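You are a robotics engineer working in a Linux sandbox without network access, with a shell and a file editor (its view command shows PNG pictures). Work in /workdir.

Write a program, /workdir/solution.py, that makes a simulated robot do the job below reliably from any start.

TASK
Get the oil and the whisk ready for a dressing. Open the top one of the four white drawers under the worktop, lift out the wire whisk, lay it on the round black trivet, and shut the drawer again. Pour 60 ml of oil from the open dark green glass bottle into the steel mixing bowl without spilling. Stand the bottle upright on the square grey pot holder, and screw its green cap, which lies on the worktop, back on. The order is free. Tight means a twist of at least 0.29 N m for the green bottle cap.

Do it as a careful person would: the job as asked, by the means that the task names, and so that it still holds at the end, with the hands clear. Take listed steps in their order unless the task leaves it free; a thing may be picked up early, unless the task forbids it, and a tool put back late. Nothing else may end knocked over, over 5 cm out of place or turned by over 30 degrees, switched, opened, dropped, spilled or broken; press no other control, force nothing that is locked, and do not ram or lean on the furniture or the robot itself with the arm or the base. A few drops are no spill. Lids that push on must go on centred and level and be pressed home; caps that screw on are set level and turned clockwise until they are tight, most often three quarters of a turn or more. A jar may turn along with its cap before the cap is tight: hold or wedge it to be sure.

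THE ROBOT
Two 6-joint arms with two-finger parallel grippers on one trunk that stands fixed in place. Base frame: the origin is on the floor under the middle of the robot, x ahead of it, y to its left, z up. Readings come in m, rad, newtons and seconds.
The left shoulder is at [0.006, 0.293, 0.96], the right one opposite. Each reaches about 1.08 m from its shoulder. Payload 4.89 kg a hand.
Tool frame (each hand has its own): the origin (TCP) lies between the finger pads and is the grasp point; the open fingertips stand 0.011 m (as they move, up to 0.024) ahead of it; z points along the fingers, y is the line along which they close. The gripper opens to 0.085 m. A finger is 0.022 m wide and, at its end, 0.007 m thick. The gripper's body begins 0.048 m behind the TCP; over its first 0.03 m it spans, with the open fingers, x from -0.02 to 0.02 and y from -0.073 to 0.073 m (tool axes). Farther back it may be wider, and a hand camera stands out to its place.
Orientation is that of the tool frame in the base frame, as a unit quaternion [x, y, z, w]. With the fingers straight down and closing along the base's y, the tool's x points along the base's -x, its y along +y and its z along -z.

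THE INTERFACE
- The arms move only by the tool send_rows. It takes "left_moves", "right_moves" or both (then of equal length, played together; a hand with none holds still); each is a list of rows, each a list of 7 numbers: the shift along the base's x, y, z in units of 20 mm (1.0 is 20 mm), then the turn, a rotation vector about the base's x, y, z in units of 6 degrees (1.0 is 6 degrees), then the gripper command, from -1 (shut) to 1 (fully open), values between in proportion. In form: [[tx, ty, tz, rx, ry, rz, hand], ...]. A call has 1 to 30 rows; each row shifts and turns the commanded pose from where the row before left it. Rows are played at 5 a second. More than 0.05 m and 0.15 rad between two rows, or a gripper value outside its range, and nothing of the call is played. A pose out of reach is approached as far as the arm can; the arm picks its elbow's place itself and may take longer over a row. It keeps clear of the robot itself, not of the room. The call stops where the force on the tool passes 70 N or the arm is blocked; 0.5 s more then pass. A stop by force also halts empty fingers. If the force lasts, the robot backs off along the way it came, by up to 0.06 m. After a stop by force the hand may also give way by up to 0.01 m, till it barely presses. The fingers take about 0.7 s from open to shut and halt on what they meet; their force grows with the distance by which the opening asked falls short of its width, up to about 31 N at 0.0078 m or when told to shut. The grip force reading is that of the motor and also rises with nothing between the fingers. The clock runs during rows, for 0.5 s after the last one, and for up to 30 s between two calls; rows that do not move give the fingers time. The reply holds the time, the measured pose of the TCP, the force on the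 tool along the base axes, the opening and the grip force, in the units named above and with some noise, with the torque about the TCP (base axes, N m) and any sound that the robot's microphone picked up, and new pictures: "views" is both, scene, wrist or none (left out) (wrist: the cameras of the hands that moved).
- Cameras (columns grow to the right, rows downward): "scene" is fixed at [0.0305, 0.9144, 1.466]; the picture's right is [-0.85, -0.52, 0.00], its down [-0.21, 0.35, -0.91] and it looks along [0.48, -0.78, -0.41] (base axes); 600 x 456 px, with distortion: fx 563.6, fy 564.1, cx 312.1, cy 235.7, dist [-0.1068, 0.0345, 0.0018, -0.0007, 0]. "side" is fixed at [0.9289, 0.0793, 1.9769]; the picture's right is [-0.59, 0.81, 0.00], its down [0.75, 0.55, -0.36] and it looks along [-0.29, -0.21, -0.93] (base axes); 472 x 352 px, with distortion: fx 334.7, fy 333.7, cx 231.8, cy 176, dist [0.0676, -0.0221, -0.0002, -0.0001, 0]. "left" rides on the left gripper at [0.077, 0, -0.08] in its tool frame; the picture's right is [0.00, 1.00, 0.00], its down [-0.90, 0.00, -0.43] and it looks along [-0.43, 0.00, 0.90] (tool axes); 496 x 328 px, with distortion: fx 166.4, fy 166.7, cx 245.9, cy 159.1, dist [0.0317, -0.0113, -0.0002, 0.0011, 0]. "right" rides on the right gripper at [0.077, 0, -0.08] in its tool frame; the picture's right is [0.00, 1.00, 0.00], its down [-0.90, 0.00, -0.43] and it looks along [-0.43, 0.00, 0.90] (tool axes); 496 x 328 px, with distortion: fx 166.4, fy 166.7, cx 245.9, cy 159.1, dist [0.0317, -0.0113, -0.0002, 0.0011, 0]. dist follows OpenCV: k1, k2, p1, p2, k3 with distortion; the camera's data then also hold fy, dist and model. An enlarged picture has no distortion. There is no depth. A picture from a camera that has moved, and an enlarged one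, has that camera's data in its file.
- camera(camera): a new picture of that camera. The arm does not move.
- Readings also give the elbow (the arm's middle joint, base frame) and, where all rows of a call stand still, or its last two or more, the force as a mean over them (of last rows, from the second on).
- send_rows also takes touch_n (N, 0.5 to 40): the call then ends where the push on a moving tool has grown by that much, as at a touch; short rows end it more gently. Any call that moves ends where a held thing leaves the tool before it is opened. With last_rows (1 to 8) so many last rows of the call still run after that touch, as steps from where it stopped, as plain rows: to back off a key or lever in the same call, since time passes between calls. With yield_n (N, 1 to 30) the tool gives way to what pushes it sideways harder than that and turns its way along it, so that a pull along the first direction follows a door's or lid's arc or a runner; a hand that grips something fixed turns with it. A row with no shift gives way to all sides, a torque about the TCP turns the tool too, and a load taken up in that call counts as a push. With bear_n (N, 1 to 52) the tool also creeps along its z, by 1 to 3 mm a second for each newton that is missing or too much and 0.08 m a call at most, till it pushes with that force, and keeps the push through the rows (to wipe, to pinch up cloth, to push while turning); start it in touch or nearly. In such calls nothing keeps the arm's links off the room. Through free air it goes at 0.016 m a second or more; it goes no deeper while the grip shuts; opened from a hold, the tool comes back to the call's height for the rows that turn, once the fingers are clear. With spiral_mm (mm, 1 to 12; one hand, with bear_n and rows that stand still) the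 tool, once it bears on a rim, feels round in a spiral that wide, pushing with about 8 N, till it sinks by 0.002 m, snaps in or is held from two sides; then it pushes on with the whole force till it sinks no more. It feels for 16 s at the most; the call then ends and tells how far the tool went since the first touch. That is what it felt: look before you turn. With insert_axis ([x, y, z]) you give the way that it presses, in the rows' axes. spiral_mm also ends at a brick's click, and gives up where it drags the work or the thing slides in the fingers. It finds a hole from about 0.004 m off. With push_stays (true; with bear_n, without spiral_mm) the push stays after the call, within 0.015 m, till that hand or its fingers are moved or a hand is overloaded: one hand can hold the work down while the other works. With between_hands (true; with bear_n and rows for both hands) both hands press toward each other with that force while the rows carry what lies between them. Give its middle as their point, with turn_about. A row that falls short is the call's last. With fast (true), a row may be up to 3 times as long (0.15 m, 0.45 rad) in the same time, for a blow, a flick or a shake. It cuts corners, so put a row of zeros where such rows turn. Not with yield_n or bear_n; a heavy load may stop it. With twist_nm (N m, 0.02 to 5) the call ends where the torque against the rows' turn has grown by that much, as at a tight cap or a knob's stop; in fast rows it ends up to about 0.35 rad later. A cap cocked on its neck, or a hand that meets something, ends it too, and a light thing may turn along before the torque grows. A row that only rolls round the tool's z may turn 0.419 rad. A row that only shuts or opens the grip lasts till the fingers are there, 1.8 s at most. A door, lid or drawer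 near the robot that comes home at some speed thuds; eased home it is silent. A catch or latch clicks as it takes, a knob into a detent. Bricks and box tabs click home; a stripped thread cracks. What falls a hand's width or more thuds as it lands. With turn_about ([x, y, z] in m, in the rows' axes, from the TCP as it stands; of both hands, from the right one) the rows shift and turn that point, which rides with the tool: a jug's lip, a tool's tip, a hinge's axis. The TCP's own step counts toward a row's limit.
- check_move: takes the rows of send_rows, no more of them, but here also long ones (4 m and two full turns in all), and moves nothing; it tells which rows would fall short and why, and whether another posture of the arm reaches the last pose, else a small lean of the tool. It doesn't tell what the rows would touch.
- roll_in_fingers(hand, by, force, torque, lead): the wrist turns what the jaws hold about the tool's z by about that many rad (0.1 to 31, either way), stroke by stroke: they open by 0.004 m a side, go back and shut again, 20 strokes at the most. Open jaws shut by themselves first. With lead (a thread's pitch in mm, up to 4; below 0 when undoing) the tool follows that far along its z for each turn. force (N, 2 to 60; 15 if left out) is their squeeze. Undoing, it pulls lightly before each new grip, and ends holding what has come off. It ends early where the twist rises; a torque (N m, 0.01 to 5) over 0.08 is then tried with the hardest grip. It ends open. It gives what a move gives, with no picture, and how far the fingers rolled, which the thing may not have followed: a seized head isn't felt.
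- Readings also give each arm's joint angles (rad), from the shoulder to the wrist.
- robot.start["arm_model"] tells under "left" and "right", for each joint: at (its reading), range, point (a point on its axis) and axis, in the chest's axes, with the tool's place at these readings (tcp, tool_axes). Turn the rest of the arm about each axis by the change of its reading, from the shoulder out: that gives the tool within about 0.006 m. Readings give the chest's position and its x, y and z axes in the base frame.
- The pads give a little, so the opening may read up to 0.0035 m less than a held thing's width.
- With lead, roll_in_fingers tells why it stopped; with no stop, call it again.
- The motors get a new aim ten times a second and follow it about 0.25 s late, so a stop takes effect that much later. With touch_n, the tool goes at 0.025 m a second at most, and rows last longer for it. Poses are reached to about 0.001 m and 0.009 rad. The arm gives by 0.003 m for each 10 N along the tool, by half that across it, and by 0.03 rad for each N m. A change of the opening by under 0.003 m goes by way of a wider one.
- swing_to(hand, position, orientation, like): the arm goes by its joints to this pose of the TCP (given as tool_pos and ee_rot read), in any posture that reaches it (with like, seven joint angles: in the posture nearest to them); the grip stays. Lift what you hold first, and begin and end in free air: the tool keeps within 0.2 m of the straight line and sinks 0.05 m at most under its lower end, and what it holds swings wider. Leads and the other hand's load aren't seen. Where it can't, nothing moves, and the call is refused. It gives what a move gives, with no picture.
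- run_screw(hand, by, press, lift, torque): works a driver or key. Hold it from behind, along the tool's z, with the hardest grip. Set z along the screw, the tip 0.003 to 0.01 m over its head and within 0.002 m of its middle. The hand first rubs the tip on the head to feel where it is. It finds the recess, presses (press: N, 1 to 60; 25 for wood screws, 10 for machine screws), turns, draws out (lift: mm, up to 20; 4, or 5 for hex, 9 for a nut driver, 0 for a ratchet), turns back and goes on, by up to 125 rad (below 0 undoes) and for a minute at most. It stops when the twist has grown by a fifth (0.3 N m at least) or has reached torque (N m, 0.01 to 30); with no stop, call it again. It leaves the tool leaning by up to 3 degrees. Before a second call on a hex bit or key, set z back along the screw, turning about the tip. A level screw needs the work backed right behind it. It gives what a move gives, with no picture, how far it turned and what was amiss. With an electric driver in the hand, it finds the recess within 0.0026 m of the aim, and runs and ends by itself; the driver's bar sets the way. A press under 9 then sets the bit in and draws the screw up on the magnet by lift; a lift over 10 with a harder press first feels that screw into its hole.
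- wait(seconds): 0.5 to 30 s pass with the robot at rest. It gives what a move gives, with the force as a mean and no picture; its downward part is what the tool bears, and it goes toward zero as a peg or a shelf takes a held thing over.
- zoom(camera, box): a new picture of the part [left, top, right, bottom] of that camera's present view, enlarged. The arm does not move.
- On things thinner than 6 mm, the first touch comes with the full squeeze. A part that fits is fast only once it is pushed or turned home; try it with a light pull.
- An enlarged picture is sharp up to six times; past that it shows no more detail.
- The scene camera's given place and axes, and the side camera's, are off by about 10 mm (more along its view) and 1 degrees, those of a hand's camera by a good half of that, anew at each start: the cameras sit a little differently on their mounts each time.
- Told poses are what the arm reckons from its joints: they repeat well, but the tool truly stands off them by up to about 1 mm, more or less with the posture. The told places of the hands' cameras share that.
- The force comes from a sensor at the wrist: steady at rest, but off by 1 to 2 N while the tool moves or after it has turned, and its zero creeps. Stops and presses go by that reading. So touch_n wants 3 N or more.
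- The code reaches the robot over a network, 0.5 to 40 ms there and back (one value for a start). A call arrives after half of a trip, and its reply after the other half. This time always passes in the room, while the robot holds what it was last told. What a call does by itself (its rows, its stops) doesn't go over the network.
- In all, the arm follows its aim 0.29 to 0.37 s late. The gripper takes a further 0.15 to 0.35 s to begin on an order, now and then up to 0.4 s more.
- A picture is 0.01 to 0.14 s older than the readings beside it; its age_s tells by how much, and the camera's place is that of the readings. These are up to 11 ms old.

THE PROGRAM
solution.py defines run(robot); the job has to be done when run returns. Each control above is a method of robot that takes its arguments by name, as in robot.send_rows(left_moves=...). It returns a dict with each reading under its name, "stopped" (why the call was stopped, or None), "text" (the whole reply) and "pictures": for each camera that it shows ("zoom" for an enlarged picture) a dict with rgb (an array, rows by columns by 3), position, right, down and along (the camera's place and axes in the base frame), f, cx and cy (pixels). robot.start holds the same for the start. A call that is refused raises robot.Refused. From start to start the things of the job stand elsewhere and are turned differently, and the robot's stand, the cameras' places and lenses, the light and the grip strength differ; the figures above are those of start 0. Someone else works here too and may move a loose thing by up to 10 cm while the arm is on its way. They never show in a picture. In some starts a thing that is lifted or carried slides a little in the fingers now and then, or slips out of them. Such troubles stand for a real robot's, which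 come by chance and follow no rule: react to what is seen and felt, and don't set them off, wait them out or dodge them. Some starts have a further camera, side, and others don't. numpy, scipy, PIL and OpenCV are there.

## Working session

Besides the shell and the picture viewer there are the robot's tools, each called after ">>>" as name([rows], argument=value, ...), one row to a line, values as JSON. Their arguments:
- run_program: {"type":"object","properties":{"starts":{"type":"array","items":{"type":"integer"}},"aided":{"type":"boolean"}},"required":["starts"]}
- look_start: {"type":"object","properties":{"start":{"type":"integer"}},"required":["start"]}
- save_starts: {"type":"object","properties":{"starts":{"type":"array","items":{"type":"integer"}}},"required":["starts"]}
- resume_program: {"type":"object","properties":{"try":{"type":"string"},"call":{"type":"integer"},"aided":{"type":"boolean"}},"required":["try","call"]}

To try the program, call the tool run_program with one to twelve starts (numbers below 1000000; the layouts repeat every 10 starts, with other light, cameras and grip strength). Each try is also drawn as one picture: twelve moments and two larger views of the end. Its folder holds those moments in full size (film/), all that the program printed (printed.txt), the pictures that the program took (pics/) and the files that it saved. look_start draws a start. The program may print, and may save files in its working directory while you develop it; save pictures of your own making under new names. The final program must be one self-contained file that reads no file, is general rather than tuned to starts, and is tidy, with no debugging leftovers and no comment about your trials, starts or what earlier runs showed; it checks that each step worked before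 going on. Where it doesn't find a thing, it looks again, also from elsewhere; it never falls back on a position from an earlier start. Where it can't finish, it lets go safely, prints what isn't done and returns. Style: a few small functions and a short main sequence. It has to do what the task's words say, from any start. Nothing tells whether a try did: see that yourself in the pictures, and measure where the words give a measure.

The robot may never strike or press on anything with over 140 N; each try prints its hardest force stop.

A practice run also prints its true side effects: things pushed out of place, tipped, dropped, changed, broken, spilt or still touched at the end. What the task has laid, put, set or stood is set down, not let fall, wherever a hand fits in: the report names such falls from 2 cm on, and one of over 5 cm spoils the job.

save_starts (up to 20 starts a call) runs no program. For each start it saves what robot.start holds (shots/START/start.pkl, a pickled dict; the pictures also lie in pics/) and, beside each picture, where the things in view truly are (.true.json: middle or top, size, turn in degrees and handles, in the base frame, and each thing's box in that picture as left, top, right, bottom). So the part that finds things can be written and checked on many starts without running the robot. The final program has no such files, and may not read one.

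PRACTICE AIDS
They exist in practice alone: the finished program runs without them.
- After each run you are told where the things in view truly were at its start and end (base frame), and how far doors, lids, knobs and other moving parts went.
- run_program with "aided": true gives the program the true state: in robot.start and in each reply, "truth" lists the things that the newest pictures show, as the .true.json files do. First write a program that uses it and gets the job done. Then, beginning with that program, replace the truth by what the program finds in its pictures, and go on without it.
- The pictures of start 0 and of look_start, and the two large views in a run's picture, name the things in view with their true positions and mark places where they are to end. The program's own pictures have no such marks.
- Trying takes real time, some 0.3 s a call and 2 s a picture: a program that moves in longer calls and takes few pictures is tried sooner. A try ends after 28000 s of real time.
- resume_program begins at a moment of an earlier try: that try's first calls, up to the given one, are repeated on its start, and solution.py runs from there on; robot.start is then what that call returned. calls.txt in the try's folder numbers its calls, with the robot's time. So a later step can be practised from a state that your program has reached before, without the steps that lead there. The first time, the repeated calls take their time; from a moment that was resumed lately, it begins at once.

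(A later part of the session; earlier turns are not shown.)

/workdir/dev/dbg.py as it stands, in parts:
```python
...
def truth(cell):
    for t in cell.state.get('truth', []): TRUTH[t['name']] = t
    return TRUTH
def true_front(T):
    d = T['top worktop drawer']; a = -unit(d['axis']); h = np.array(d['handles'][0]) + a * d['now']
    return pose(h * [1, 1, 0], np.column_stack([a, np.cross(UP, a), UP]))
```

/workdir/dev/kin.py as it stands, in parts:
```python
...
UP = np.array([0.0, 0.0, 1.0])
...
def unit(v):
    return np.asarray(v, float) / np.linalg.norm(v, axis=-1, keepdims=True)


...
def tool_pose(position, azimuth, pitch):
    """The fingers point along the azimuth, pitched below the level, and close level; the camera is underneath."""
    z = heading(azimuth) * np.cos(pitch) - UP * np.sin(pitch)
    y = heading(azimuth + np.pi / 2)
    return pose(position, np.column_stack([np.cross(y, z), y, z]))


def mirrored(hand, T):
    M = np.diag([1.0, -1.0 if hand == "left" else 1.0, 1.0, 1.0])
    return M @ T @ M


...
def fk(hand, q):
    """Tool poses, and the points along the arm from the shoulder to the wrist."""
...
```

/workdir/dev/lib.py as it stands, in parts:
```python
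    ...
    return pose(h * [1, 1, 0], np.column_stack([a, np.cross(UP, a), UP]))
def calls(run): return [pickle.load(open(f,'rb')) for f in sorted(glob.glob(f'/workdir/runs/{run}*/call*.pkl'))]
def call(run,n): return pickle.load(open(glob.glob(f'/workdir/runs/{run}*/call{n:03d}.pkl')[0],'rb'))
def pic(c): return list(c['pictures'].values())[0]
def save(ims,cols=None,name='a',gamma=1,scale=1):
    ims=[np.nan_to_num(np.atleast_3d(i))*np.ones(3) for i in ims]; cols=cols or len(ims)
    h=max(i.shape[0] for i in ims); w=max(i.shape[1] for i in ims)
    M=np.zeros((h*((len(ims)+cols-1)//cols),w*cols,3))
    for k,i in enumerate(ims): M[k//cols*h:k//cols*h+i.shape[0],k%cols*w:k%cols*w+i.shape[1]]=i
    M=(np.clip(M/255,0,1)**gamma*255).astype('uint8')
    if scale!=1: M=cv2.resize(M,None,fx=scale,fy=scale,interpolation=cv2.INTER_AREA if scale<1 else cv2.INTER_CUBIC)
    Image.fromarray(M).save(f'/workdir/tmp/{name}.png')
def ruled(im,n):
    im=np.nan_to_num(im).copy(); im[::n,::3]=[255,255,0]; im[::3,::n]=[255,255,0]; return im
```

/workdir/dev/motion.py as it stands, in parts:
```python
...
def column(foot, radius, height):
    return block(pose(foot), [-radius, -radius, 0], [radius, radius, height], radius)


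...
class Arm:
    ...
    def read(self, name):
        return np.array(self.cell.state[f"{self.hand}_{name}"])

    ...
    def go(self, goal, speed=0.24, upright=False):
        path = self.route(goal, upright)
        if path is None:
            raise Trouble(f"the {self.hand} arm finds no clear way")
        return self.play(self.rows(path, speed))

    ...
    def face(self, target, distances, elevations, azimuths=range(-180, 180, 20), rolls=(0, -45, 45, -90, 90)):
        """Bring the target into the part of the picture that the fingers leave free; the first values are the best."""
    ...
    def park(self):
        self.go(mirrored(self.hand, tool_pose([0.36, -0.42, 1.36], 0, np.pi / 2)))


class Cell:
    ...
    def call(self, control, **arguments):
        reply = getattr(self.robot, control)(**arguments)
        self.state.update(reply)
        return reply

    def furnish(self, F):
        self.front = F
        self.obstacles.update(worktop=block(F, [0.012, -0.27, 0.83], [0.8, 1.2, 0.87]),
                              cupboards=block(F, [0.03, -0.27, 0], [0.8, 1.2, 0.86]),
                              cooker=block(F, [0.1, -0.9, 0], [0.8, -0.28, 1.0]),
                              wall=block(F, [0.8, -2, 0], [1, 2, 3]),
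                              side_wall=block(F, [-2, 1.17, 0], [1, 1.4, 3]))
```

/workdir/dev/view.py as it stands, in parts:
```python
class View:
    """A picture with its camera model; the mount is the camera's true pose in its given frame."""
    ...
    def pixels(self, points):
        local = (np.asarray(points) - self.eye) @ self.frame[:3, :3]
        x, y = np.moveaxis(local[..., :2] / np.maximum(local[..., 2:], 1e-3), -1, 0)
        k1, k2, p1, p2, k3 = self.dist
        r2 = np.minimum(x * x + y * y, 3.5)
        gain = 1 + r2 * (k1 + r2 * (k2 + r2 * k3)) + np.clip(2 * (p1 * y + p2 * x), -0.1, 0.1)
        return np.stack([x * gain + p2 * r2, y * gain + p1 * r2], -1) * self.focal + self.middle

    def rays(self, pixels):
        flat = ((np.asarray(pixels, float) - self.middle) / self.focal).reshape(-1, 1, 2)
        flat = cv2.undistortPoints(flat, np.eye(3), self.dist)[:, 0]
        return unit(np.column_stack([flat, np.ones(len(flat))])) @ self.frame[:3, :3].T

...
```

View /workdir/start0/pics/000_scene.png

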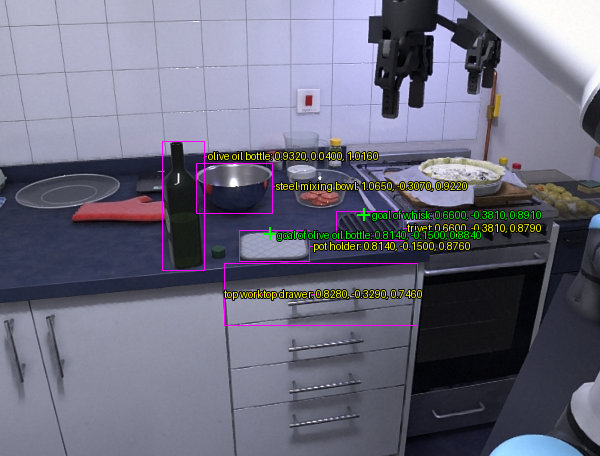

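```bash
cd /workdir/dev && ls ../runs && cat > t.py <<'E'
from lib import *
ims=[]
for r in ['005_start10','005_start11','005_start12']:
    c=calls(r)
    ims+= [pic(c[k])['rgb'] for k in (0,1,2,3)]
save(ims,4)
print({k:v for k,v in pic(c[1]).items() if k!='rgb'})
print({k:v for k,v in pic(c[0]).items() if k!='rgb'})
E
python3 t.py
```

```text
002_start0
003_start2
004_start0
004_start1
004_start2
004_start9
005_start10
005_start11
005_start12
005_start13
005_start14
005_start15
005_start16
005_start17
005_start18
005_start19
006_start1
006_start2
006_start4
007_start0
007_start1
007_start4
008_start12
008_start2
008_start22
{'position': array([0.3147, 0.3328, 1.3918]), 'right': array([ 0.296 ,  0.9552, -0.0024]), 'down': array([ 0.3959, -0.1204,  0.9104]), 'along': array([ 0.8693, -0.2704, -0.4138]), 'f': 346.9, 'cx': 240.2, 'cy': 39.6, 'age_s': 0.105}
{'position': array([0.3147, 0.3328, 1.3918]), 'right': array([ 0.2961,  0.9552, -0.0025]), 'down': array([ 0.3959, -0.1203,  0.9104]), 'along': array([ 0.8693, -0.2706, -0.4138]), 'f': 166.4, 'cx': 245.9, 'cy': 159.1, 'fy': 166.7, 'dist': array([ 0.0317, -0.0113, -0.0002,  0.0011,  0.    ]), 'model': 'radial', 'age_s': 0.118}
```

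View /workdir/tmp/a.png

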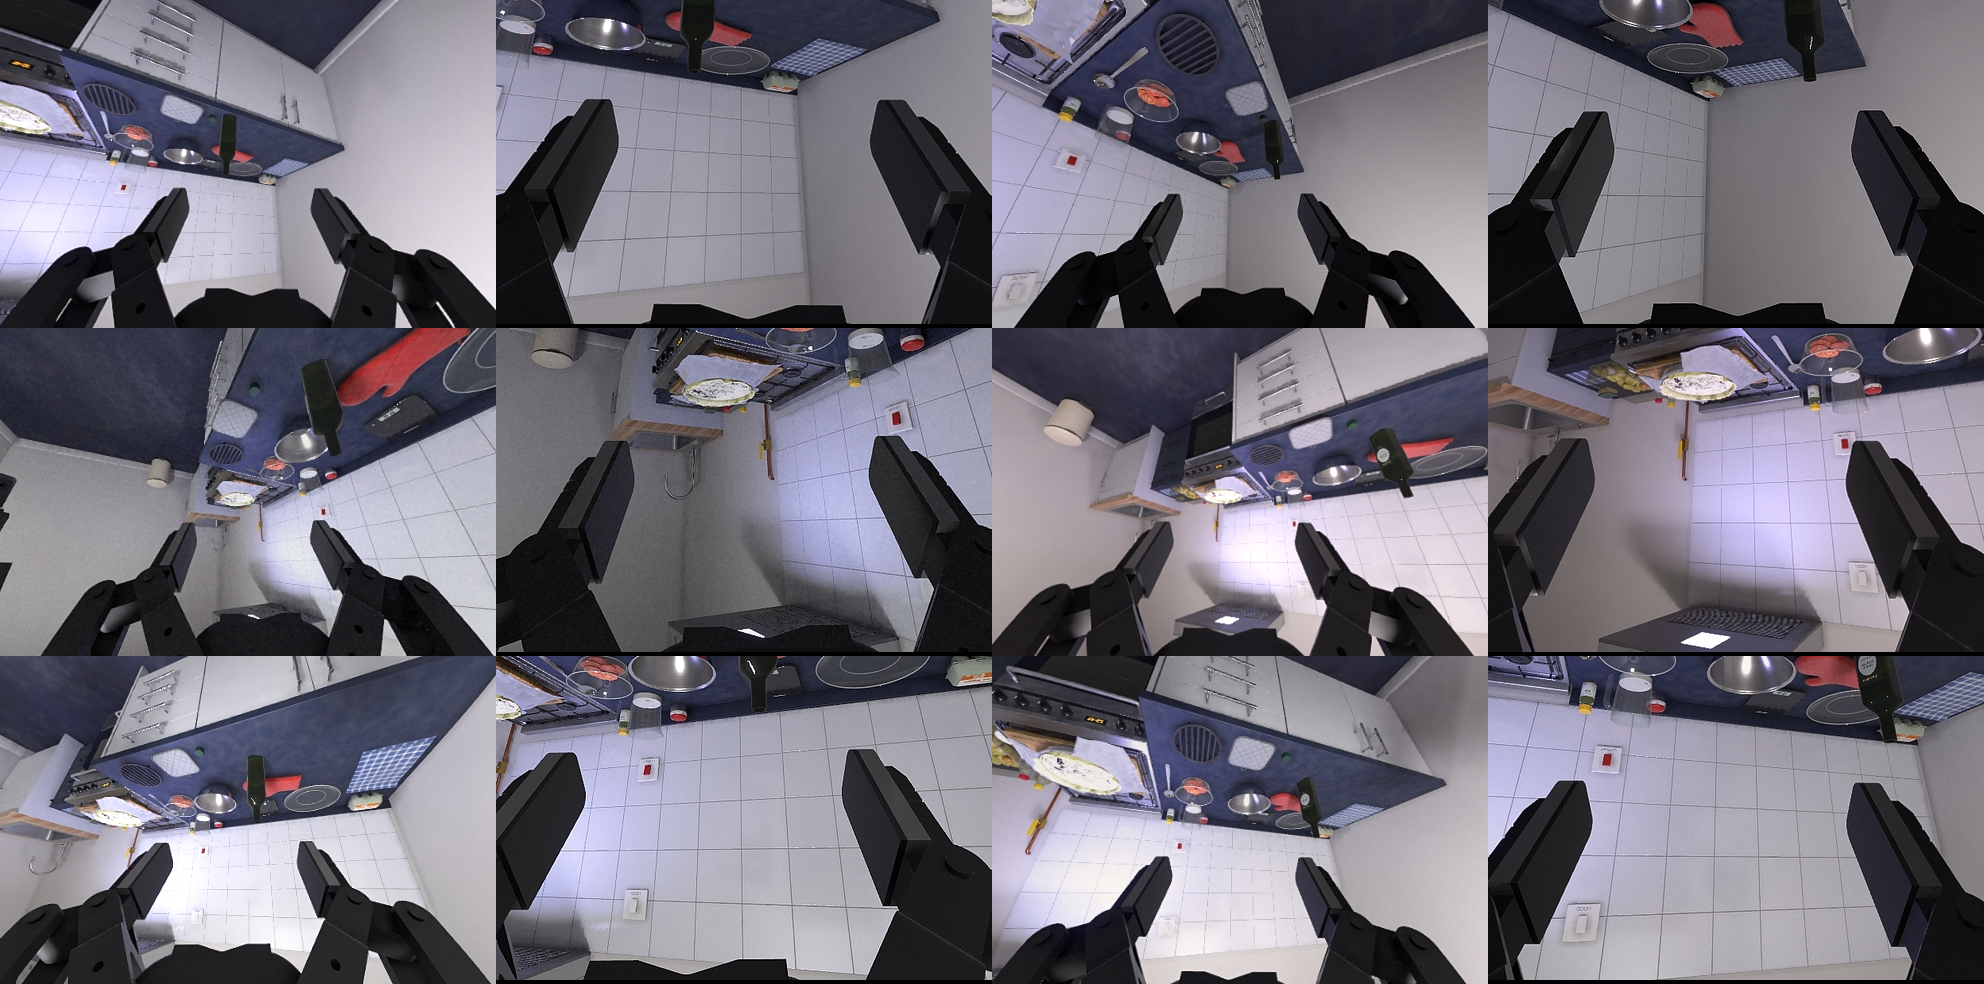

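```bash
cd /workdir/dev && cat > e6.py <<'E'
def run(robot):
    cell=Cell(robot); T=truth(cell); F=true_front(T); cell.furnish(F)
    cell.obstacles['bottle']=column(np.array(T['olive oil bottle']['centre'])-0.146*UP,0.045,0.295)
    cell.obstacles['bowl']=column(np.array(T['steel mixing bowl']['centre'])-0.052*UP,0.11,0.105)
    L,R=cell.arms
    P=np.array(T['pot holder']['centre'])
    for arm in (L,R):
        arm.go(mirrored(arm.hand,tool_pose([0.42,-0.3,1.38],0.3,np.radians(50)))); cell.call('wait',seconds=0.5); cell.call('camera',camera=arm.hand)
        cell.call('zoom',camera=arm.hand,box=[0,164,248,328])
        cell.call('zoom',camera=arm.hand,box=[248,164,496,328])
        cell.call('zoom',camera=arm.hand,box=[0,0,280,185])
        cell.call('zoom',camera=arm.hand,box=[216,0,496,185])
    for arm in (L,R):
        for roll,d,e in ((-80,[0.3,0.35,0.45,0.55],[65,55,45]),(80,[0.35,0.4,0.5,0.6],[35,45,55]),(0,[0.25,0.3,0.35,0.45,0.55],[65,55,45])):
            arm.face(P,d,e,rolls=[roll]); cell.call('wait',seconds=0.5); cell.call('camera',camera=arm.hand); cell.call('zoom',camera=arm.hand,box=[108,0,388,185])
        arm.park()
E
cat kin.py motion.py view.py dbg.py e6.py > ../solution.py; for i in 0 1 2; do python3 mock.py $i; tail -n 2 ../tmp/log.txt; done
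```

```text
#39 zoom right [108   0 388 185]
#40 32.0 send r 15 [ 0.36 -0.42  1.36] [0.0, 0.0, 0.0] [0.0, 0.0, 0.0] 0.0852  
#39 zoom right [108   0 388 185]
#40 30.8 send r 20 [ 0.36 -0.42  1.36] [0.0, 0.0, 0.0] [0.0, 0.0, 0.0] 0.0851  
#39 zoom right [108   0 388 185]
#40 31.8 send r 15 [ 0.36 -0.42  1.36] [0.0, 0.0, 0.0] [0.0, 0.0, 0.0] 0.0851  
```

>>> run_program(starts=[0,1,2,3,4,5,6,7,8,9,22,18], aided=true)

```text
start 0: the program ran to its end; ended at 42 s after 40 calls; force stops 0; side effects: none; picture: runs/009_start0/film.png
truly, at the start (base frame, m): top worktop drawer middle [0.828, -0.329, 0.746], slid to 0.0 (shut 0.0, open 0.475); trivet middle [0.66, -0.381, 0.879], turned -46.0 degrees; olive oil bottle middle [0.932, 0.04, 1.016], turned 148.0 degrees; steel mixing bowl middle [1.065, -0.307, 0.922], turned -49.0 degrees; pot holder middle [0.814, -0.15, 0.876], turned -142.0 degrees
truly, at the end (base frame, m): top worktop drawer middle [0.828, -0.329, 0.746], slid to 0.0 (shut 0.0, open 0.475); trivet middle [0.66, -0.381, 0.879], turned -46.0 degrees; olive oil bottle middle [0.932, 0.04, 1.016], turned 148.0 degrees; steel mixing bowl middle [1.065, -0.307, 0.922], turned -49.0 degrees; pot holder middle [0.814, -0.15, 0.876], turned -142.0 degrees
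truly, parts that move: top worktop drawer slides from 0 (shut) to 475 (open) mm: 0 at the start, 0 to 0 on the way, 0 at the end; oven temperature dial turns from 0 (shut) to 280 (open) degrees: 0 at the start, 0 to 0 on the way, 0 at the end; oven timer dial turns from 0 (shut) to 300 (open) degrees: 0 at the start, 0 to 0 on the way, 0 at the end

start 1: the program ran to its end; ended at 43 s after 40 calls; force stops 0; side effects: none; picture: runs/009_start1/film.png
truly, at the start (base frame, m): top worktop drawer middle [0.965, 0.192, 0.746], slid to 0.0 (shut 0.0, open 0.475); trivet middle [0.96, 0.023, 0.879], turned 140.0 degrees; olive oil bottle middle [0.68, 0.435, 1.016], turned 96.0 degrees; steel mixing bowl middle [0.901, 0.386, 0.922], turned 136.0 degrees; pot holder middle [0.777, 0.15, 0.876], turned -44.0 degrees
truly, at the end (base frame, m): top worktop drawer middle [0.965, 0.192, 0.746], slid to 0.0 (shut 0.0, open 0.475); trivet middle [0.96, 0.023, 0.879], turned 140.0 degrees; olive oil bottle middle [0.68, 0.435, 1.016], turned 96.0 degrees; steel mixing bowl middle [0.901, 0.386, 0.922], turned 136.0 degrees; pot holder middle [0.777, 0.15, 0.876], turned -44.0 degrees
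truly, parts that move: top worktop drawer slides from 0 (shut) to 475 (open) mm: 0 at the start, 0 to 0 on the way, 0 at the end; oven temperature dial turns from 0 (shut) to 280 (open) degrees: 0 at the start, 0 to 0 on the way, 0 at the end

start 2: the program ran to its end; ended at 42 s after 40 calls; force stops 0; side effects: none; picture: runs/009_start2/film.png
truly, at the start (base frame, m): top worktop drawer middle [0.918, -0.247, 0.746], slid to 0.0 (shut 0.0, open 0.475); trivet middle [0.799, -0.339, 0.879], turned 3.0 degrees; olive oil bottle middle [0.881, 0.206, 1.016], turned 70.0 degrees; steel mixing bowl middle [1.02, -0.05, 0.922], turned -90.0 degrees; pot holder middle [0.8, -0.13, 0.876], turned -90.0 degrees
truly, at the end (base frame, m): top worktop drawer middle [0.918, -0.247, 0.746], slid to 0.0 (shut 0.0, open 0.475); trivet middle [0.799, -0.339, 0.879], turned 3.0 degrees; olive oil bottle middle [0.881, 0.206, 1.016], turned 70.0 degrees; steel mixing bowl middle [1.02, -0.05, 0.922], turned -90.0 degrees; pot holder middle [0.8, -0.13, 0.876], turned -90.0 degrees
truly, parts that move: top worktop drawer slides from 0 (shut) to 475 (open) mm: 0 at the start, 0 to 0 on the way, 0 at the end; oven temperature dial turns from 0 (shut) to 280 (open) degrees: 0 at the start, 0 to 0 on the way, 0 at the end; oven timer dial turns from 0 (shut) to 300 (open) degrees: 0 at the start, 0 to 0 on the way, 0 at the end

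start 3: the program ran to its end; ended at 44 s after 40 calls; force stops 0; side effects: none; picture: runs/009_start3/film.png
truly, at the start (base frame, m): top worktop drawer middle [0.93, 0.156, 0.746], slid to 0.0 (shut 0.0, open 0.475); trivet middle [0.927, -0.042, 0.879], turned 50.0 degrees; olive oil bottle middle [0.478, 0.332, 1.016], turned -53.0 degrees; steel mixing bowl middle [0.969, 0.4, 0.922], turned -46.0 degrees; pot holder middle [0.734, 0.12, 0.876], turned 45.0 degrees
truly, at the end (base frame, m): top worktop drawer middle [0.93, 0.156, 0.746], slid to 0.0 (shut 0.0, open 0.475); trivet middle [0.927, -0.042, 0.879], turned 50.0 degrees; olive oil bottle middle [0.478, 0.332, 1.016], turned -53.0 degrees; steel mixing bowl middle [0.969, 0.4, 0.922], turned -46.0 degrees; pot holder middle [0.734, 0.12, 0.876], turned 45.0 degrees
truly, parts that move: top worktop drawer slides from 0 (shut) to 475 (open) mm: 0 at the start, 0 to 0 on the way, 0 at the end; kitchen scale tare button slides from 0 (shut) to 2 (open) mm: -0 at the start, -0 to -0 on the way, -0 at the end; oven temperature dial turns from 0 (shut) to 280 (open) degrees: 0 at the start, 0 to 0 on the way, 0 at the end

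start 4: the program ran to its end; ended at 45 s after 40 calls; force stops 0; side effects: none; picture: runs/009_start4/film.png
truly, at the start (base frame, m): top worktop drawer middle [0.895, 0.262, 0.746], slid to 0.0 (shut 0.0, open 0.475); trivet middle [0.874, 0.078, 0.879], turned -46.0 degrees; olive oil bottle middle [0.503, 0.556, 1.016], turned 28.0 degrees; steel mixing bowl middle [0.87, 0.52, 0.922], turned 45.0 degrees; pot holder middle [0.728, 0.261, 0.876], turned -45.0 degrees
truly, at the end (base frame, m): top worktop drawer middle [0.895, 0.262, 0.746], slid to 0.0 (shut 0.0, open 0.475); trivet middle [0.874, 0.078, 0.879], turned -46.0 degrees; olive oil bottle middle [0.503, 0.556, 1.016], turned 28.0 degrees; steel mixing bowl middle [0.87, 0.52, 0.922], turned 45.0 degrees; pot holder middle [0.728, 0.261, 0.876], turned -45.0 degrees
truly, parts that move: top worktop drawer slides from 0 (shut) to 475 (open) mm: 0 at the start, 0 to 0 on the way, 0 at the end; kitchen scale tare button slides from 0 (shut) to 2 (open) mm: -0 at the start, -0 to -0 on the way, -0 at the end; oven temperature dial turns from 0 (shut) to 280 (open) degrees: 0 at the start, 0 to 0 on the way, 0 at the end; oven timer dial turns from 0 (shut) to 300 (open) degrees: 0 at the start, 0 to 0 on the way, 0 at the end

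start 5: the program ran to its end; ended at 44 s after 40 calls; force stops 0; side effects: none; picture: runs/009_start5/film.png
truly, at the start (base frame, m): top worktop drawer middle [0.895, 0.192, 0.746], slid to 0.0 (shut 0.0, open 0.475); trivet middle [0.928, -0.02, 0.879], turned -50.0 degrees; olive oil bottle middle [0.488, 0.374, 1.016], turned 16.0 degrees; steel mixing bowl middle [0.876, 0.413, 0.922], turned -25.0 degrees; pot holder middle [0.741, 0.129, 0.876], turned 159.0 degrees; green bottle cap middle [0.594, 0.255, 0.881], turned -45.0 degrees
truly, at the end (base frame, m): top worktop drawer middle [0.895, 0.192, 0.746], slid to 0.0 (shut 0.0, open 0.475); trivet middle [0.928, -0.02, 0.879], turned -50.0 degrees; olive oil bottle middle [0.488, 0.374, 1.016], turned 16.0 degrees; steel mixing bowl middle [0.876, 0.413, 0.922], turned -25.0 degrees; pot holder middle [0.741, 0.129, 0.876], turned 159.0 degrees
truly, parts that move: top worktop drawer slides from 0 (shut) to 475 (open) mm: 0 at the start, 0 to 0 on the way, 0 at the end; kitchen scale tare button slides from 0 (shut) to 2 (open) mm: -0 at the start, -0 to -0 on the way, -0 at the end; oven temperature dial turns from 0 (shut) to 280 (open) degrees: 0 at the start, 0 to 0 on the way, 0 at the end; oven timer dial turns from 0 (shut) to 300 (open) degrees: 0 at the start, 0 to 0 on the way, 0 at the end

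start 6: the program ran to its end; ended at 46 s after 40 calls; force stops 0; side effects: none; picture: runs/009_start6/film.png
truly, at the start (base frame, m): top worktop drawer middle [0.93, 0.156, 0.746], slid to 0.0 (shut 0.0, open 0.475); trivet middle [0.972, -0.064, 0.879], turned -49.0 degrees; olive oil bottle middle [0.491, 0.42, 1.016], turned 1.0 degrees; steel mixing bowl middle [0.974, 0.441, 0.922], turned -126.0 degrees; pot holder middle [0.789, 0.093, 0.876], turned 125.0 degrees
truly, at the end (base frame, m): top worktop drawer middle [0.93, 0.156, 0.746], slid to 0.0 (shut 0.0, open 0.475); trivet middle [0.972, -0.064, 0.879], turned -49.0 degrees; olive oil bottle middle [0.491, 0.42, 1.016], turned 1.0 degrees; steel mixing bowl middle [0.974, 0.441, 0.922], turned -126.0 degrees; pot holder middle [0.789, 0.093, 0.876], turned 125.0 degrees
truly, parts that move: top worktop drawer slides from 0 (shut) to 475 (open) mm: 0 at the start, 0 to 0 on the way, 0 at the end; kitchen scale tare button slides from 0 (shut) to 2 (open) mm: -0 at the start, -0 to -0 on the way, -0 at the end; oven temperature dial turns from 0 (shut) to 280 (open) degrees: 0 at the start, 0 to 0 on the way, 0 at the end; oven timer dial turns from 0 (shut) to 300 (open) degrees: 0 at the start, 0 to 0 on the way, 0 at the end

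start 7: the program ran to its end; ended at 44 s after 40 calls; force stops 0; side effects: none; picture: runs/009_start7/film.png
truly, at the start (base frame, m): top worktop drawer middle [0.965, 0.262, 0.746], slid to 0.0 (shut 0.0, open 0.475); trivet middle [0.989, 0.03, 0.879], turned -130.0 degrees; olive oil bottle middle [0.725, 0.399, 1.016], turned 171.0 degrees; steel mixing bowl middle [0.898, 0.474, 0.922], turned -45.0 degrees; pot holder middle [0.842, 0.194, 0.876], turned -23.0 degrees
truly, at the end (base frame, m): top worktop drawer middle [0.965, 0.262, 0.746], slid to 0.0 (shut 0.0, open 0.475); trivet middle [0.989, 0.03, 0.879], turned -130.0 degrees; olive oil bottle middle [0.725, 0.399, 1.016], turned 171.0 degrees; steel mixing bowl middle [0.898, 0.474, 0.922], turned -45.0 degrees; pot holder middle [0.842, 0.194, 0.876], turned -23.0 degrees
truly, parts that move: top worktop drawer slides from 0 (shut) to 475 (open) mm: 0 at the start, 0 to 0 on the way, 0 at the end; oven temperature dial turns from 0 (shut) to 280 (open) degrees: 0 at the start, 0 to 0 on the way, 0 at the end; oven timer dial turns from 0 (shut) to 300 (open) degrees: 0 at the start, 0 to 0 on the way, 0 at the end

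start 8: the program ran to its end; ended at 45 s after 40 calls; force stops 0; side effects: none; picture: runs/009_start8/film.png
truly, at the start (base frame, m): top worktop drawer middle [0.758, -0.258, 0.746], slid to 0.0 (shut 0.0, open 0.475); trivet middle [0.579, -0.231, 0.879], turned 162.0 degrees; olive oil bottle middle [0.957, 0.04, 1.016], turned 70.0 degrees; steel mixing bowl middle [0.969, -0.24, 0.922], turned 122.0 degrees; pot holder middle [0.756, -0.092, 0.876], turned -135.0 degrees
truly, at the end (base frame, m): top worktop drawer middle [0.758, -0.258, 0.746], slid to 0.0 (shut 0.0, open 0.475); trivet middle [0.579, -0.231, 0.879], turned 162.0 degrees; olive oil bottle middle [0.957, 0.04, 1.016], turned 70.0 degrees; steel mixing bowl middle [0.969, -0.24, 0.922], turned 122.0 degrees; pot holder middle [0.756, -0.092, 0.876], turned -135.0 degrees
truly, parts that move: top worktop drawer slides from 0 (shut) to 475 (open) mm: 0 at the start, 0 to 0 on the way, 0 at the end

start 9: the program ran to its end; ended at 45 s after 40 calls; force stops 0; side effects: none; picture: runs/009_start9/film.png
truly, at the start (base frame, m): top worktop drawer middle [0.824, 0.404, 0.746], slid to 0.0 (shut 0.0, open 0.475); trivet middle [0.853, 0.168, 0.879], turned 60.0 degrees; olive oil bottle middle [0.478, 0.695, 1.016], turned -110.0 degrees; steel mixing bowl middle [0.868, 0.702, 0.922], turned -141.0 degrees; pot holder middle [0.641, 0.409, 0.876], turned -43.0 degrees
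truly, at the end (base frame, m): top worktop drawer middle [0.824, 0.404, 0.746], slid to 0.0 (shut 0.0, open 0.475); trivet middle [0.853, 0.168, 0.879], turned 60.0 degrees; olive oil bottle middle [0.478, 0.695, 1.016], turned -110.0 degrees; steel mixing bowl middle [0.868, 0.702, 0.922], turned -141.0 degrees; pot holder middle [0.641, 0.409, 0.876], turned -43.0 degrees
truly, parts that move: top worktop drawer slides from 0 (shut) to 475 (open) mm: 0 at the start, 0 to 0 on the way, 0 at the end; kitchen scale tare button slides from 0 (shut) to 2 (open) mm: -0 at the start, -0 to -0 on the way, -0 at the end; oven temperature dial turns from 0 (shut) to 280 (open) degrees: 0 at the start, 0 to 0 on the way, 0 at the end; oven timer dial turns from 0 (shut) to 300 (open) degrees: 0 at the start, 0 to 0 on the way, 0 at the end

start 22: the program ran to its end; ended at 44 s after 40 calls; force stops 0; side effects: none; picture: runs/009_start22/film.png
truly, at the start (base frame, m): top worktop drawer middle [0.918, -0.247, 0.746], slid to 0.0 (shut 0.0, open 0.475); trivet middle [0.799, -0.339, 0.879], turned 3.0 degrees; olive oil bottle middle [0.881, 0.206, 1.016], turned 70.0 degrees; steel mixing bowl middle [1.02, -0.05, 0.922], turned -90.0 degrees; pot holder middle [0.8, -0.13, 0.876], turned -90.0 degrees
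truly, at the end (base frame, m): top worktop drawer middle [0.918, -0.247, 0.746], slid to 0.0 (shut 0.0, open 0.475); trivet middle [0.799, -0.339, 0.879], turned 3.0 degrees; olive oil bottle middle [0.881, 0.206, 1.016], turned 70.0 degrees; steel mixing bowl middle [1.02, -0.05, 0.922], turned -90.0 degrees; pot holder middle [0.8, -0.13, 0.876], turned -90.0 degrees
truly, parts that move: top worktop drawer slides from 0 (shut) to 475 (open) mm: 0 at the start, 0 to 0 on the way, 0 at the end; oven temperature dial turns from 0 (shut) to 280 (open) degrees: 0 at the start, 0 to 0 on the way, 0 at the end; oven timer dial turns from 0 (shut) to 300 (open) degrees: 0 at the start, 0 to 0 on the way, 0 at the end

start 18: the program ran to its end; ended at 46 s after 40 calls; force stops 0; side effects: none; picture: runs/009_start18/film.png
truly, at the start (base frame, m): top worktop drawer middle [0.758, -0.258, 0.746], slid to 0.0 (shut 0.0, open 0.475); trivet middle [0.579, -0.231, 0.879], turned 162.0 degrees; olive oil bottle middle [0.957, 0.04, 1.016], turned 70.0 degrees; steel mixing bowl middle [0.969, -0.24, 0.922], turned 122.0 degrees; pot holder middle [0.756, -0.092, 0.876], turned -135.0 degrees
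truly, at the end (base frame, m): top worktop drawer middle [0.758, -0.258, 0.746], slid to 0.0 (shut 0.0, open 0.475); trivet middle [0.579, -0.231, 0.879], turned 162.0 degrees; olive oil bottle middle [0.957, 0.04, 1.016], turned 70.0 degrees; steel mixing bowl middle [0.969, -0.24, 0.922], turned 122.0 degrees; pot holder middle [0.756, -0.092, 0.876], turned -135.0 degrees
truly, parts that move: top worktop drawer slides from 0 (shut) to 475 (open) mm: 0 at the start, 0 to 0 on the way, 0 at the end
```

```bash
cd /workdir/dev && sed -i "s#runs/{run}\*/#runs/{run}/#g" lib.py && cat > t.py <<'E'
from lib import *
c=calls('009_start2')
im=cv2.resize(pic(c[2])['rgb'],None,fx=3,fy=3,interpolation=cv2.INTER_CUBIC)
save([ruled(im,150)],1,gamma=0.6)
print({k:v for k,v in pic(c[2]).items() if k!='rgb'},im.shape)
ims=[]
for r in [0,1,3,4,5,6,7,8,9,18,22,2]:
    c=calls(f'009_start{r}'); ims+=[pic(c[k])['rgb'][164:] for k in (0,5)]
save(ims,4,'b')
E
python3 t.py
```

```text
{'position': array([0.315 , 0.3322, 1.3913]), 'right': array([0.2937, 0.9559, 0.0007]), 'down': array([ 0.3968, -0.1226,  0.9097]), 'along': array([ 0.8697, -0.2669, -0.4153]), 'f': 322.3, 'cx': -0.7, 'cy': -9.6, 'age_s': 0.031} (972, 1488, 3)
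```

View /workdir/tmp/a.png

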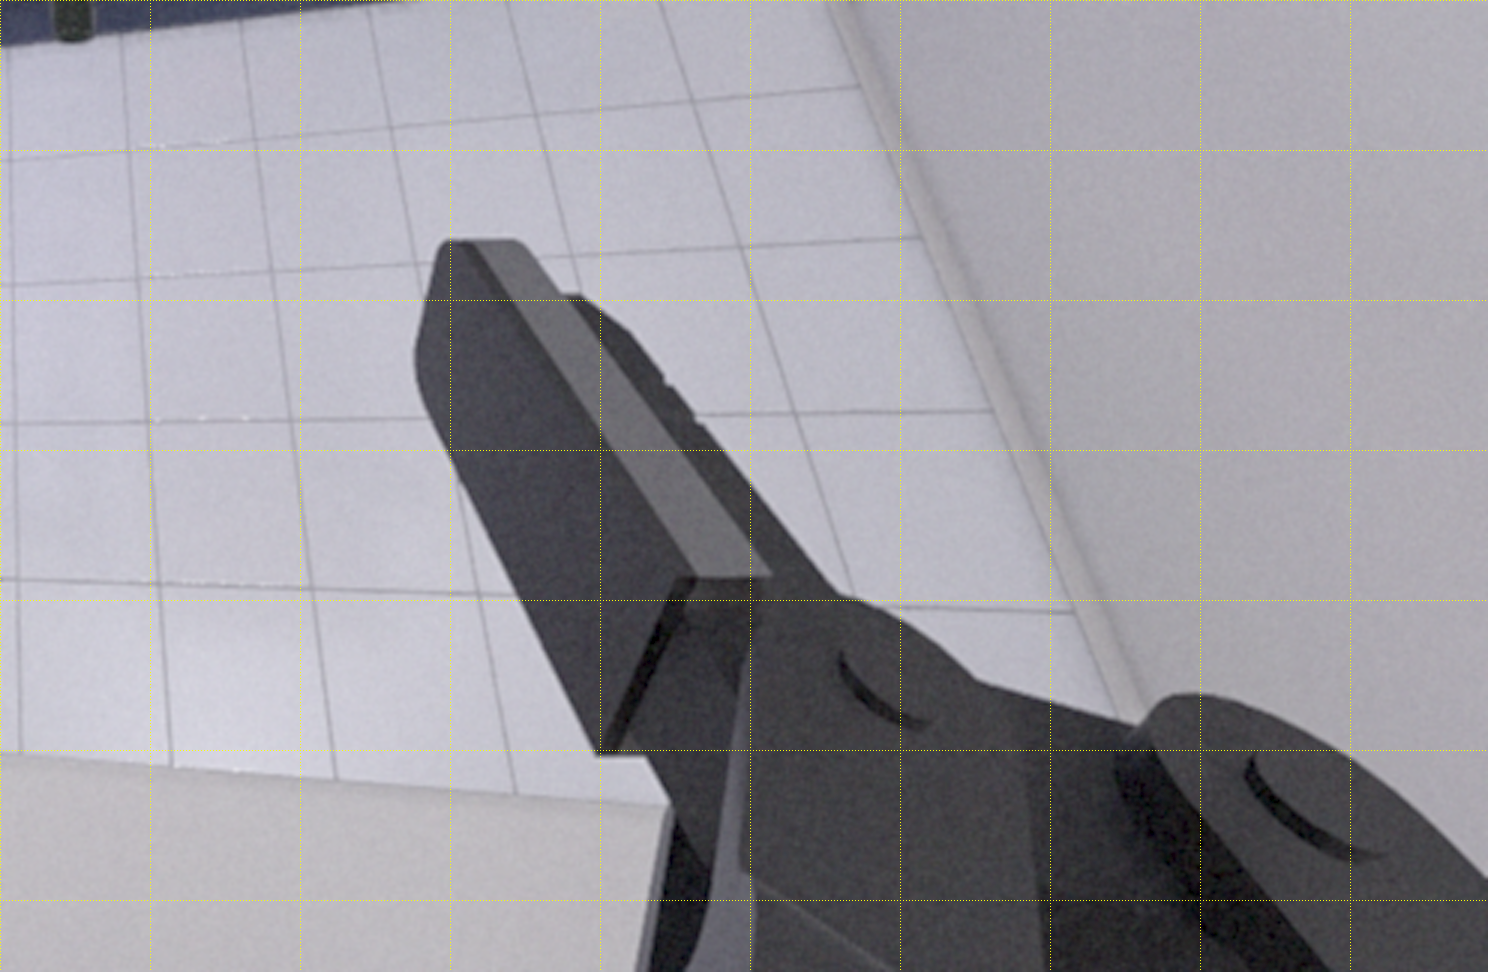

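View /workdir/tmp/b.png

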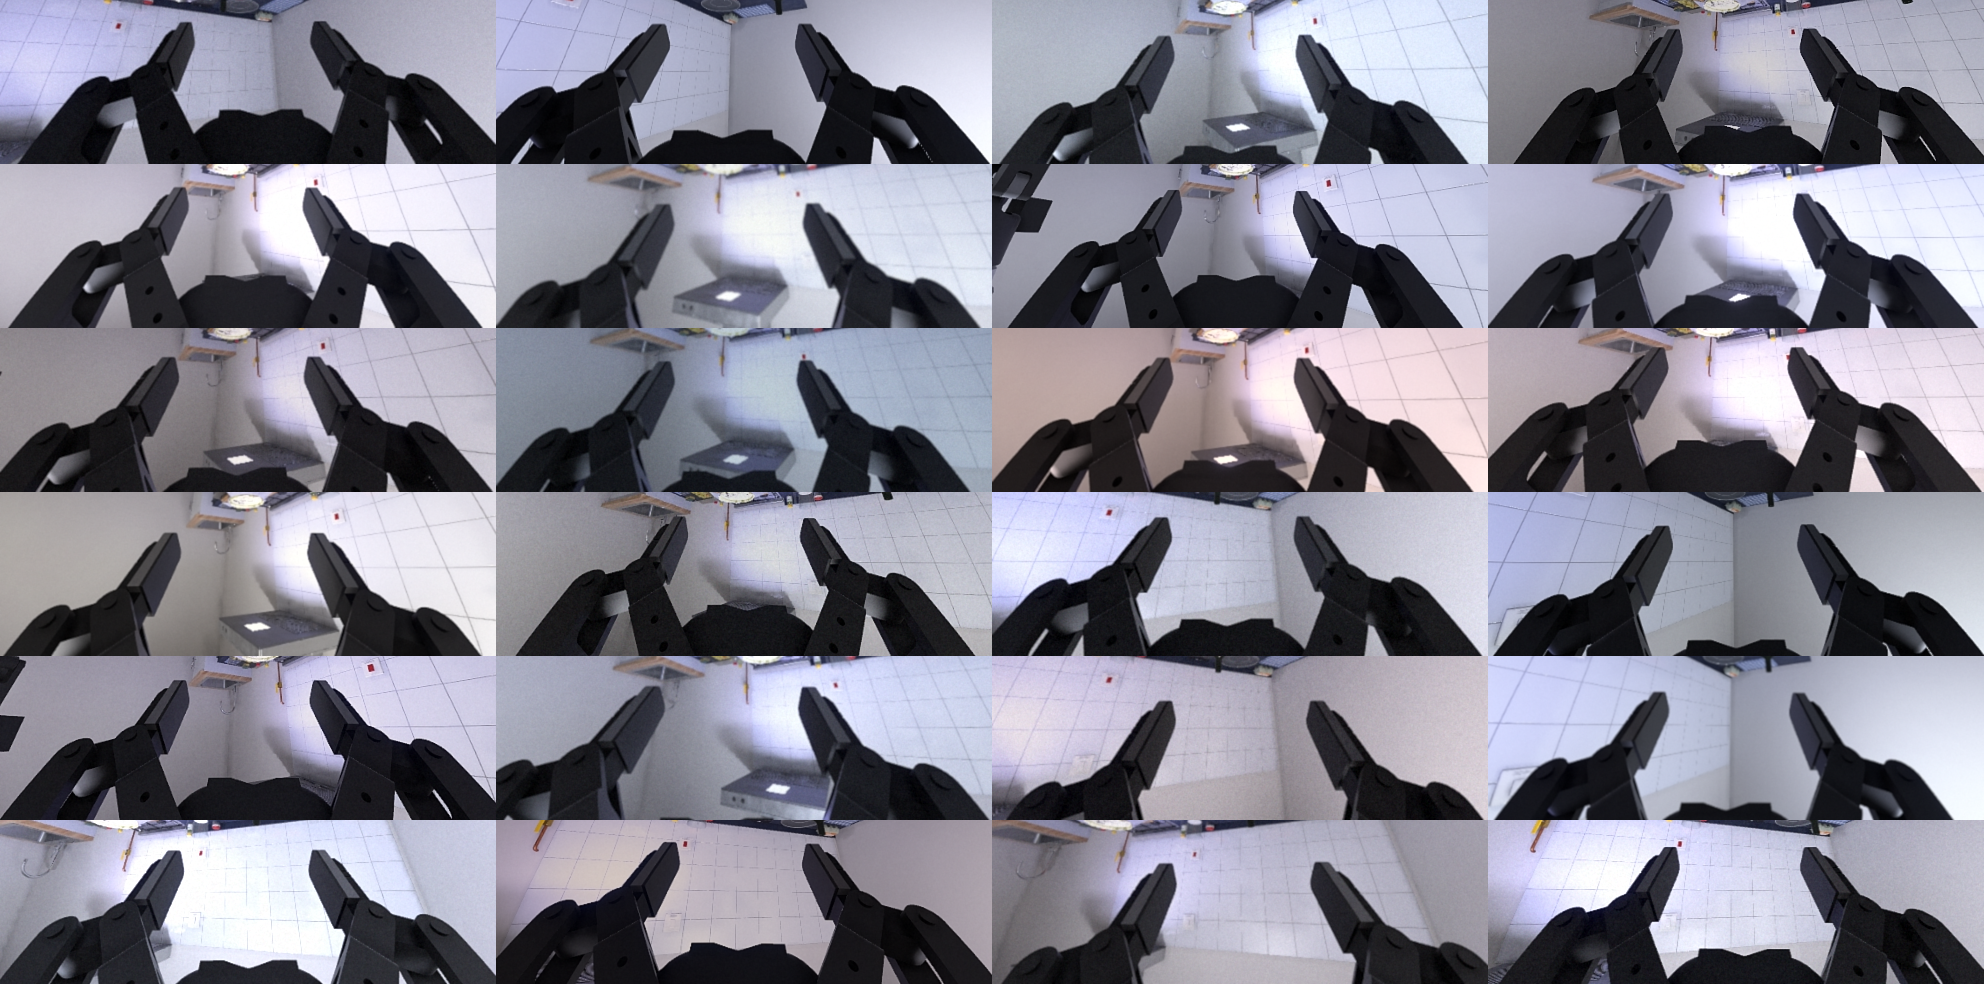

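```bash
cd /workdir/dev && cat > fit.py <<'E'


def outline(view, parts):
    """Points along the silhouette of convex parts, as weights of their corners, with its normals in the picture."""
    flat = view.pixels(np.vstack(parts))
    ends = np.cumsum([len(part) for part in parts])
    weights, normals, owners, hulls = [], [], [], []
    for k, end in enumerate(ends):
        first = end - len(parts[k])
        a = first + cv2.convexHull(flat[first:end].astype(np.float32), returnPoints=False)[:, 0]
        b = np.roll(a, -1)
        along = np.concatenate([[0], np.cumsum(np.linalg.norm(flat[b] - flat[a], axis=1))])
        count = int(np.clip(along[-1] / 2, 4, 300))
        share, side = np.modf(np.interp((np.arange(count) + 0.3) / count * along[-1], along, np.arange(len(along))))
        side, out = side.astype(int), unit((flat[b] - flat[a] + 1e-9) @ [[0, -1], [1, 0]])
        weights.append((1 - share)[:, None] * np.eye(ends[-1])[a[side]] + share[:, None] * np.eye(ends[-1])[b[side]])
        normals.append(out[side])
        owners += [k] * count
        hulls.append((out, np.sum(out * flat[a], 1)))
    weights, normals = np.vstack(weights), np.vstack(normals)
    free = np.ones(len(weights), bool)
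    for k, (out, offsets) in enumerate(hulls):
        if len(out) > 2:
            free &= (np.array(owners) == k) | ((weights @ flat @ out.T - offsets).max(1) > 1)
    return weights[free], normals[free]


def edges_across(view, pixels, normals, reach):
    """How far along each normal the clearest edge lies, and how clear it is."""
    steps = np.arange(-reach - 2, reach + 2.1, 0.25)
    at = (pixels[:, None] + steps[:, None] * normals[:, None]).astype(np.float32)
    profiles = cv2.remap(view.rgb, at, None, cv2.INTER_LINEAR, borderValue=[np.nan] * 3)
    inside = np.isfinite(profiles).all((1, 2))
    profiles = np.nan_to_num(profiles) * inside[:, None, None]
    slopes = ndimage.gaussian_filter(profiles / np.sqrt(profiles.mean(1, keepdims=True) + 10), (1.2, 3, 0), order=(0, 1, 0), mode="nearest")
    slopes = 4 * np.linalg.norm(slopes, axis=2) * np.exp(-0.5 * (steps / (reach + 2)) ** 2) * (np.abs(steps) <= reach)
    return steps[slopes.argmax(1)], np.clip(slopes.max(1) / 0.6 - 0.3, 0, 1) * inside


def fit(views, shape, start, doubt, reaches=(10, 6, 3, 2)):
    """The values for which the shape's silhouette lies on the pictures' edges, and the share of it that does."""
    start, doubt, x = np.array(start, float), np.array(doubt, float), np.zeros(len(start))
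    for reach in reaches:
        parts, found = shape(start + doubt * x), []
        for view in views:
            weights, normals = outline(view, parts)
            points = weights @ np.vstack(parts)
            offsets, clarity = edges_across(view, view.pixels(points), normals, reach)
            seen = view.shows(points)
            found.append((view, weights[seen], normals[seen], (np.sum(view.pixels(points) * normals, 1) + offsets)[seen], clarity[seen]))
        clarity = np.concatenate([f[-1] for f in found])

        def misses(x):
            corners = np.vstack(shape(start + doubt * x))
            return np.concatenate([np.sum(view.pixels(weights @ corners) * normals, 1) - aims for view, weights, normals, aims, _ in found])

        for scale in (reach, reach / 2, reach / 4, reach / 4):
            miss = misses(x)
            slope = np.column_stack([misses(x + 1e-3 * step) - miss for step in np.eye(len(x))]) / 1e-3
            trust = clarity / (1 + (miss / scale) ** 2) ** 2 / (2 * scale) ** 2
            x = x - np.linalg.solve(slope.T * trust @ slope + np.eye(len(x)), slope.T @ (trust * miss) + x)
    fit.debug = found, misses(x), clarity
    return start + doubt * x, np.sum(clarity * (np.abs(misses(x)) < 1.2)) / max(len(clarity), 20)
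E
python3 - <<'E'
s=open('/workdir/dev/view.py').read()
s=s.replace('''    def rays(self''','''    def shows(self, points):
        at = self.pixels(points)
        return np.all((at > 2) & (at < np.array(self.rgb.shape[1::-1]) - 3), -1)

    def rays(self''')
open('/workdir/dev/view.py','w').write(s)
E
echo "kin motion view calib fit" > parts.txt
cat >> lib.py <<'E'
def tool_of(c,hand):
    s=c['state']; T=fk(hand,np.delete(np.array(s[hand+'_joint angles']),2))[0][0]; T[:3,3]=s[hand+'_tool_pos']; return T
def draw(view,parts,scale=2,im=None,col=(255,255,0)):
    if im is None: im=cv2.resize(view.rgb,None,fx=scale,fy=scale,interpolation=cv2.INTER_CUBIC)
    w,n=outline(view,parts)
    for p in view.pixels(w@np.vstack(parts)):
        x,y=np.round((p+0.5)*scale-0.5).astype(int)
        if 0<=x<im.shape[1] and 0<=y<im.shape[0]: im[y,x]=col
    return im
R9=[f'009_start{r}' for r in [0,1,2,3,4,5,6,7,8,9,18,22]]
E
cat > t.py <<'E'
from lib import *
for r in R9[:5]:
    c=calls(r)
    for k,h in ((0,'left'),(1,'left'),(5,'right'),(10,'left'),(12,'left')):
        v=View(pic(c[k])); M=np.linalg.inv(tool_of(c[k],h))@v.given
        print(r,h,M[:3,3],np.degrees(Rotation.from_matrix(M[:3,:3]).as_euler('ZXY')),v.focal,v.middle,c[k]['state'][h+'_width'])
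c=calls('009_start2'); v=View(pic(c[2])); T=tool_of(c[2],'left')
v.frame=np.linalg.inv(T)@v.given; v.eye=v.frame[:3,3]
for p,x in [((450,240),.011),((520,240),.011),((415,360),-.011),((597,755),-.011),((710,430),.007),((830,590),.007),((845,596),.0195),((970,676),.0195),((990,685),.007),((1130,724),.007),((1190,693),.0135),((1480,875),.0135)]:
    r=v.rays([(np.array(p)+.5)/3-.5])[0]; print(p,v.eye+r*(x-v.eye[0])/r[0])
E
python3 t.py
```

```text
009_start0 left [ 0.0777 -0.0007 -0.0795] [ 89.9388 -25.5805  -0.0438] [166.4 166.7] [245.9 159.1] 0.0852
009_start0 left [ 0.0777 -0.0007 -0.0795] [ 89.9388 -25.5805  -0.0438] [320.4 320.4] [489.6  -9.5] 0.0852
009_start0 right [ 0.077   0.0001 -0.0799] [ 89.9882 -25.4662  -0.0053] [166.4 166.7] [245.9 159.1] 0.0852
009_start0 left [ 0.0774  0.0001 -0.0796] [ 90.0718 -25.3795  -0.0169] [166.4 166.7] [245.9 159.1] 0.0852
009_start0 left [ 0.0765 -0.0006 -0.0802] [ 89.9448 -25.5443   0.0076] [166.4 166.7] [245.9 159.1] 0.0852
009_start1 left [ 0.0775 -0.0006 -0.0796] [ 90.042  -25.4838  -0.0552] [166.4 166.7] [245.9 159.1] 0.0851
009_start1 left [ 0.0775 -0.0006 -0.0796] [ 90.042  -25.4838  -0.0552] [320.4 320.4] [489.6  -9.5] 0.0851
009_start1 right [ 0.0767  0.0002 -0.0793] [ 89.994  -25.4322   0.0169] [166.4 166.7] [245.9 159.1] 0.0851
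009_start1 left [ 0.0773 -0.     -0.0795] [ 90.0589 -25.4222   0.0922] [166.4 166.7] [245.9 159.1] 0.0851
009_start1 left [ 0.0768 -0.0007 -0.0801] [ 90.0278 -25.4476  -0.0112] [166.4 166.7] [245.9 159.1] 0.0851
009_start2 left [ 0.0769  0.0002 -0.0796] [ 89.9831 -25.4915   0.0124] [166.4 166.7] [245.9 159.1] 0.0851
009_start2 left [ 0.0769  0.0002 -0.0796] [ 89.9831 -25.4915   0.0124] [320.4 320.4] [489.6  -9.5] 0.0851
009_start2 right [ 0.0774 -0.     -0.0798] [ 89.9472 -25.54    -0.1279] [166.4 166.7] [245.9 159.1] 0.0851
009_start2 left [ 0.0765  0.0002 -0.0796] [ 90.0427 -25.436    0.077 ] [166.4 166.7] [245.9 159.1] 0.0851
009_start2 left [ 0.0771  0.0001 -0.0793] [ 90.0177 -25.5045  -0.0533] [166.4 166.7] [245.9 159.1] 0.0851
009_start3 left [ 0.0777 -0.0002 -0.0802] [ 89.9968 -25.5218  -0.1267] [166.4 166.7] [245.9 159.1] 0.0851
009_start3 left [ 0.0777 -0.0002 -0.0802] [ 89.9938 -25.5226  -0.128 ] [320.4 320.4] [489.6  -9.5] 0.0851
009_start3 right [ 0.0768 -0.     -0.0791] [ 89.8836 -25.6439  -0.1273] [166.4 166.7] [245.9 159.1] 0.0851
009_start3 left [ 0.0771  0.0005 -0.0798] [ 89.9965 -25.4215  -0.0963] [166.4 166.7] [245.9 159.1] 0.0851
009_start3 left [ 0.0766 -0.0002 -0.0799] [ 90.1113 -25.5162   0.0448] [166.4 166.7] [245.9 159.1] 0.0851
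009_start4 left [ 0.0777 -0.     -0.0799] [ 90.0398 -25.3192   0.0081] [166.4 166.7] [245.9 159.1] 0.0852
009_start4 left [ 0.0777 -0.     -0.0799] [ 90.0398 -25.3192   0.0081] [320.4 320.4] [489.6  -9.5] 0.0852
009_start4 right [ 0.0769 -0.0005 -0.0796] [ 90.0936 -25.3888   0.0942] [166.4 166.7] [245.9 159.1] 0.0852
009_start4 left [ 0.0767  0.0005 -0.0798] [ 90.0235 -25.4951   0.0916] [166.4 166.7] [245.9 159.1] 0.0852
009_start4 left [ 0.0767 -0.0007 -0.0801] [ 89.9522 -25.5453  -0.1143] [166.4 166.7] [245.9 159.1] 0.0852
(450, 240) [ 0.011   0.0454 -0.0037]
(520, 240) [ 0.011   0.0524 -0.0037]
(415, 360) [-0.011   0.0479  0.0014]
(597, 755) [-0.011   0.047  -0.0376]
(710, 430) [ 0.007   0.0601 -0.0226]
(830, 590) [ 0.007   0.0598 -0.036 ]
(845, 596) [ 0.0195  0.0498 -0.0442]
(970, 676) [ 0.0195  0.0532 -0.0485]
(990, 685) [ 0.007   0.0656 -0.0422]
(1130, 724) [ 0.007   0.0724 -0.0445]
(1190, 693) [ 0.0135  0.071  -0.0461]
(1480, 875) [ 0.0135  0.0765 -0.0546]
```

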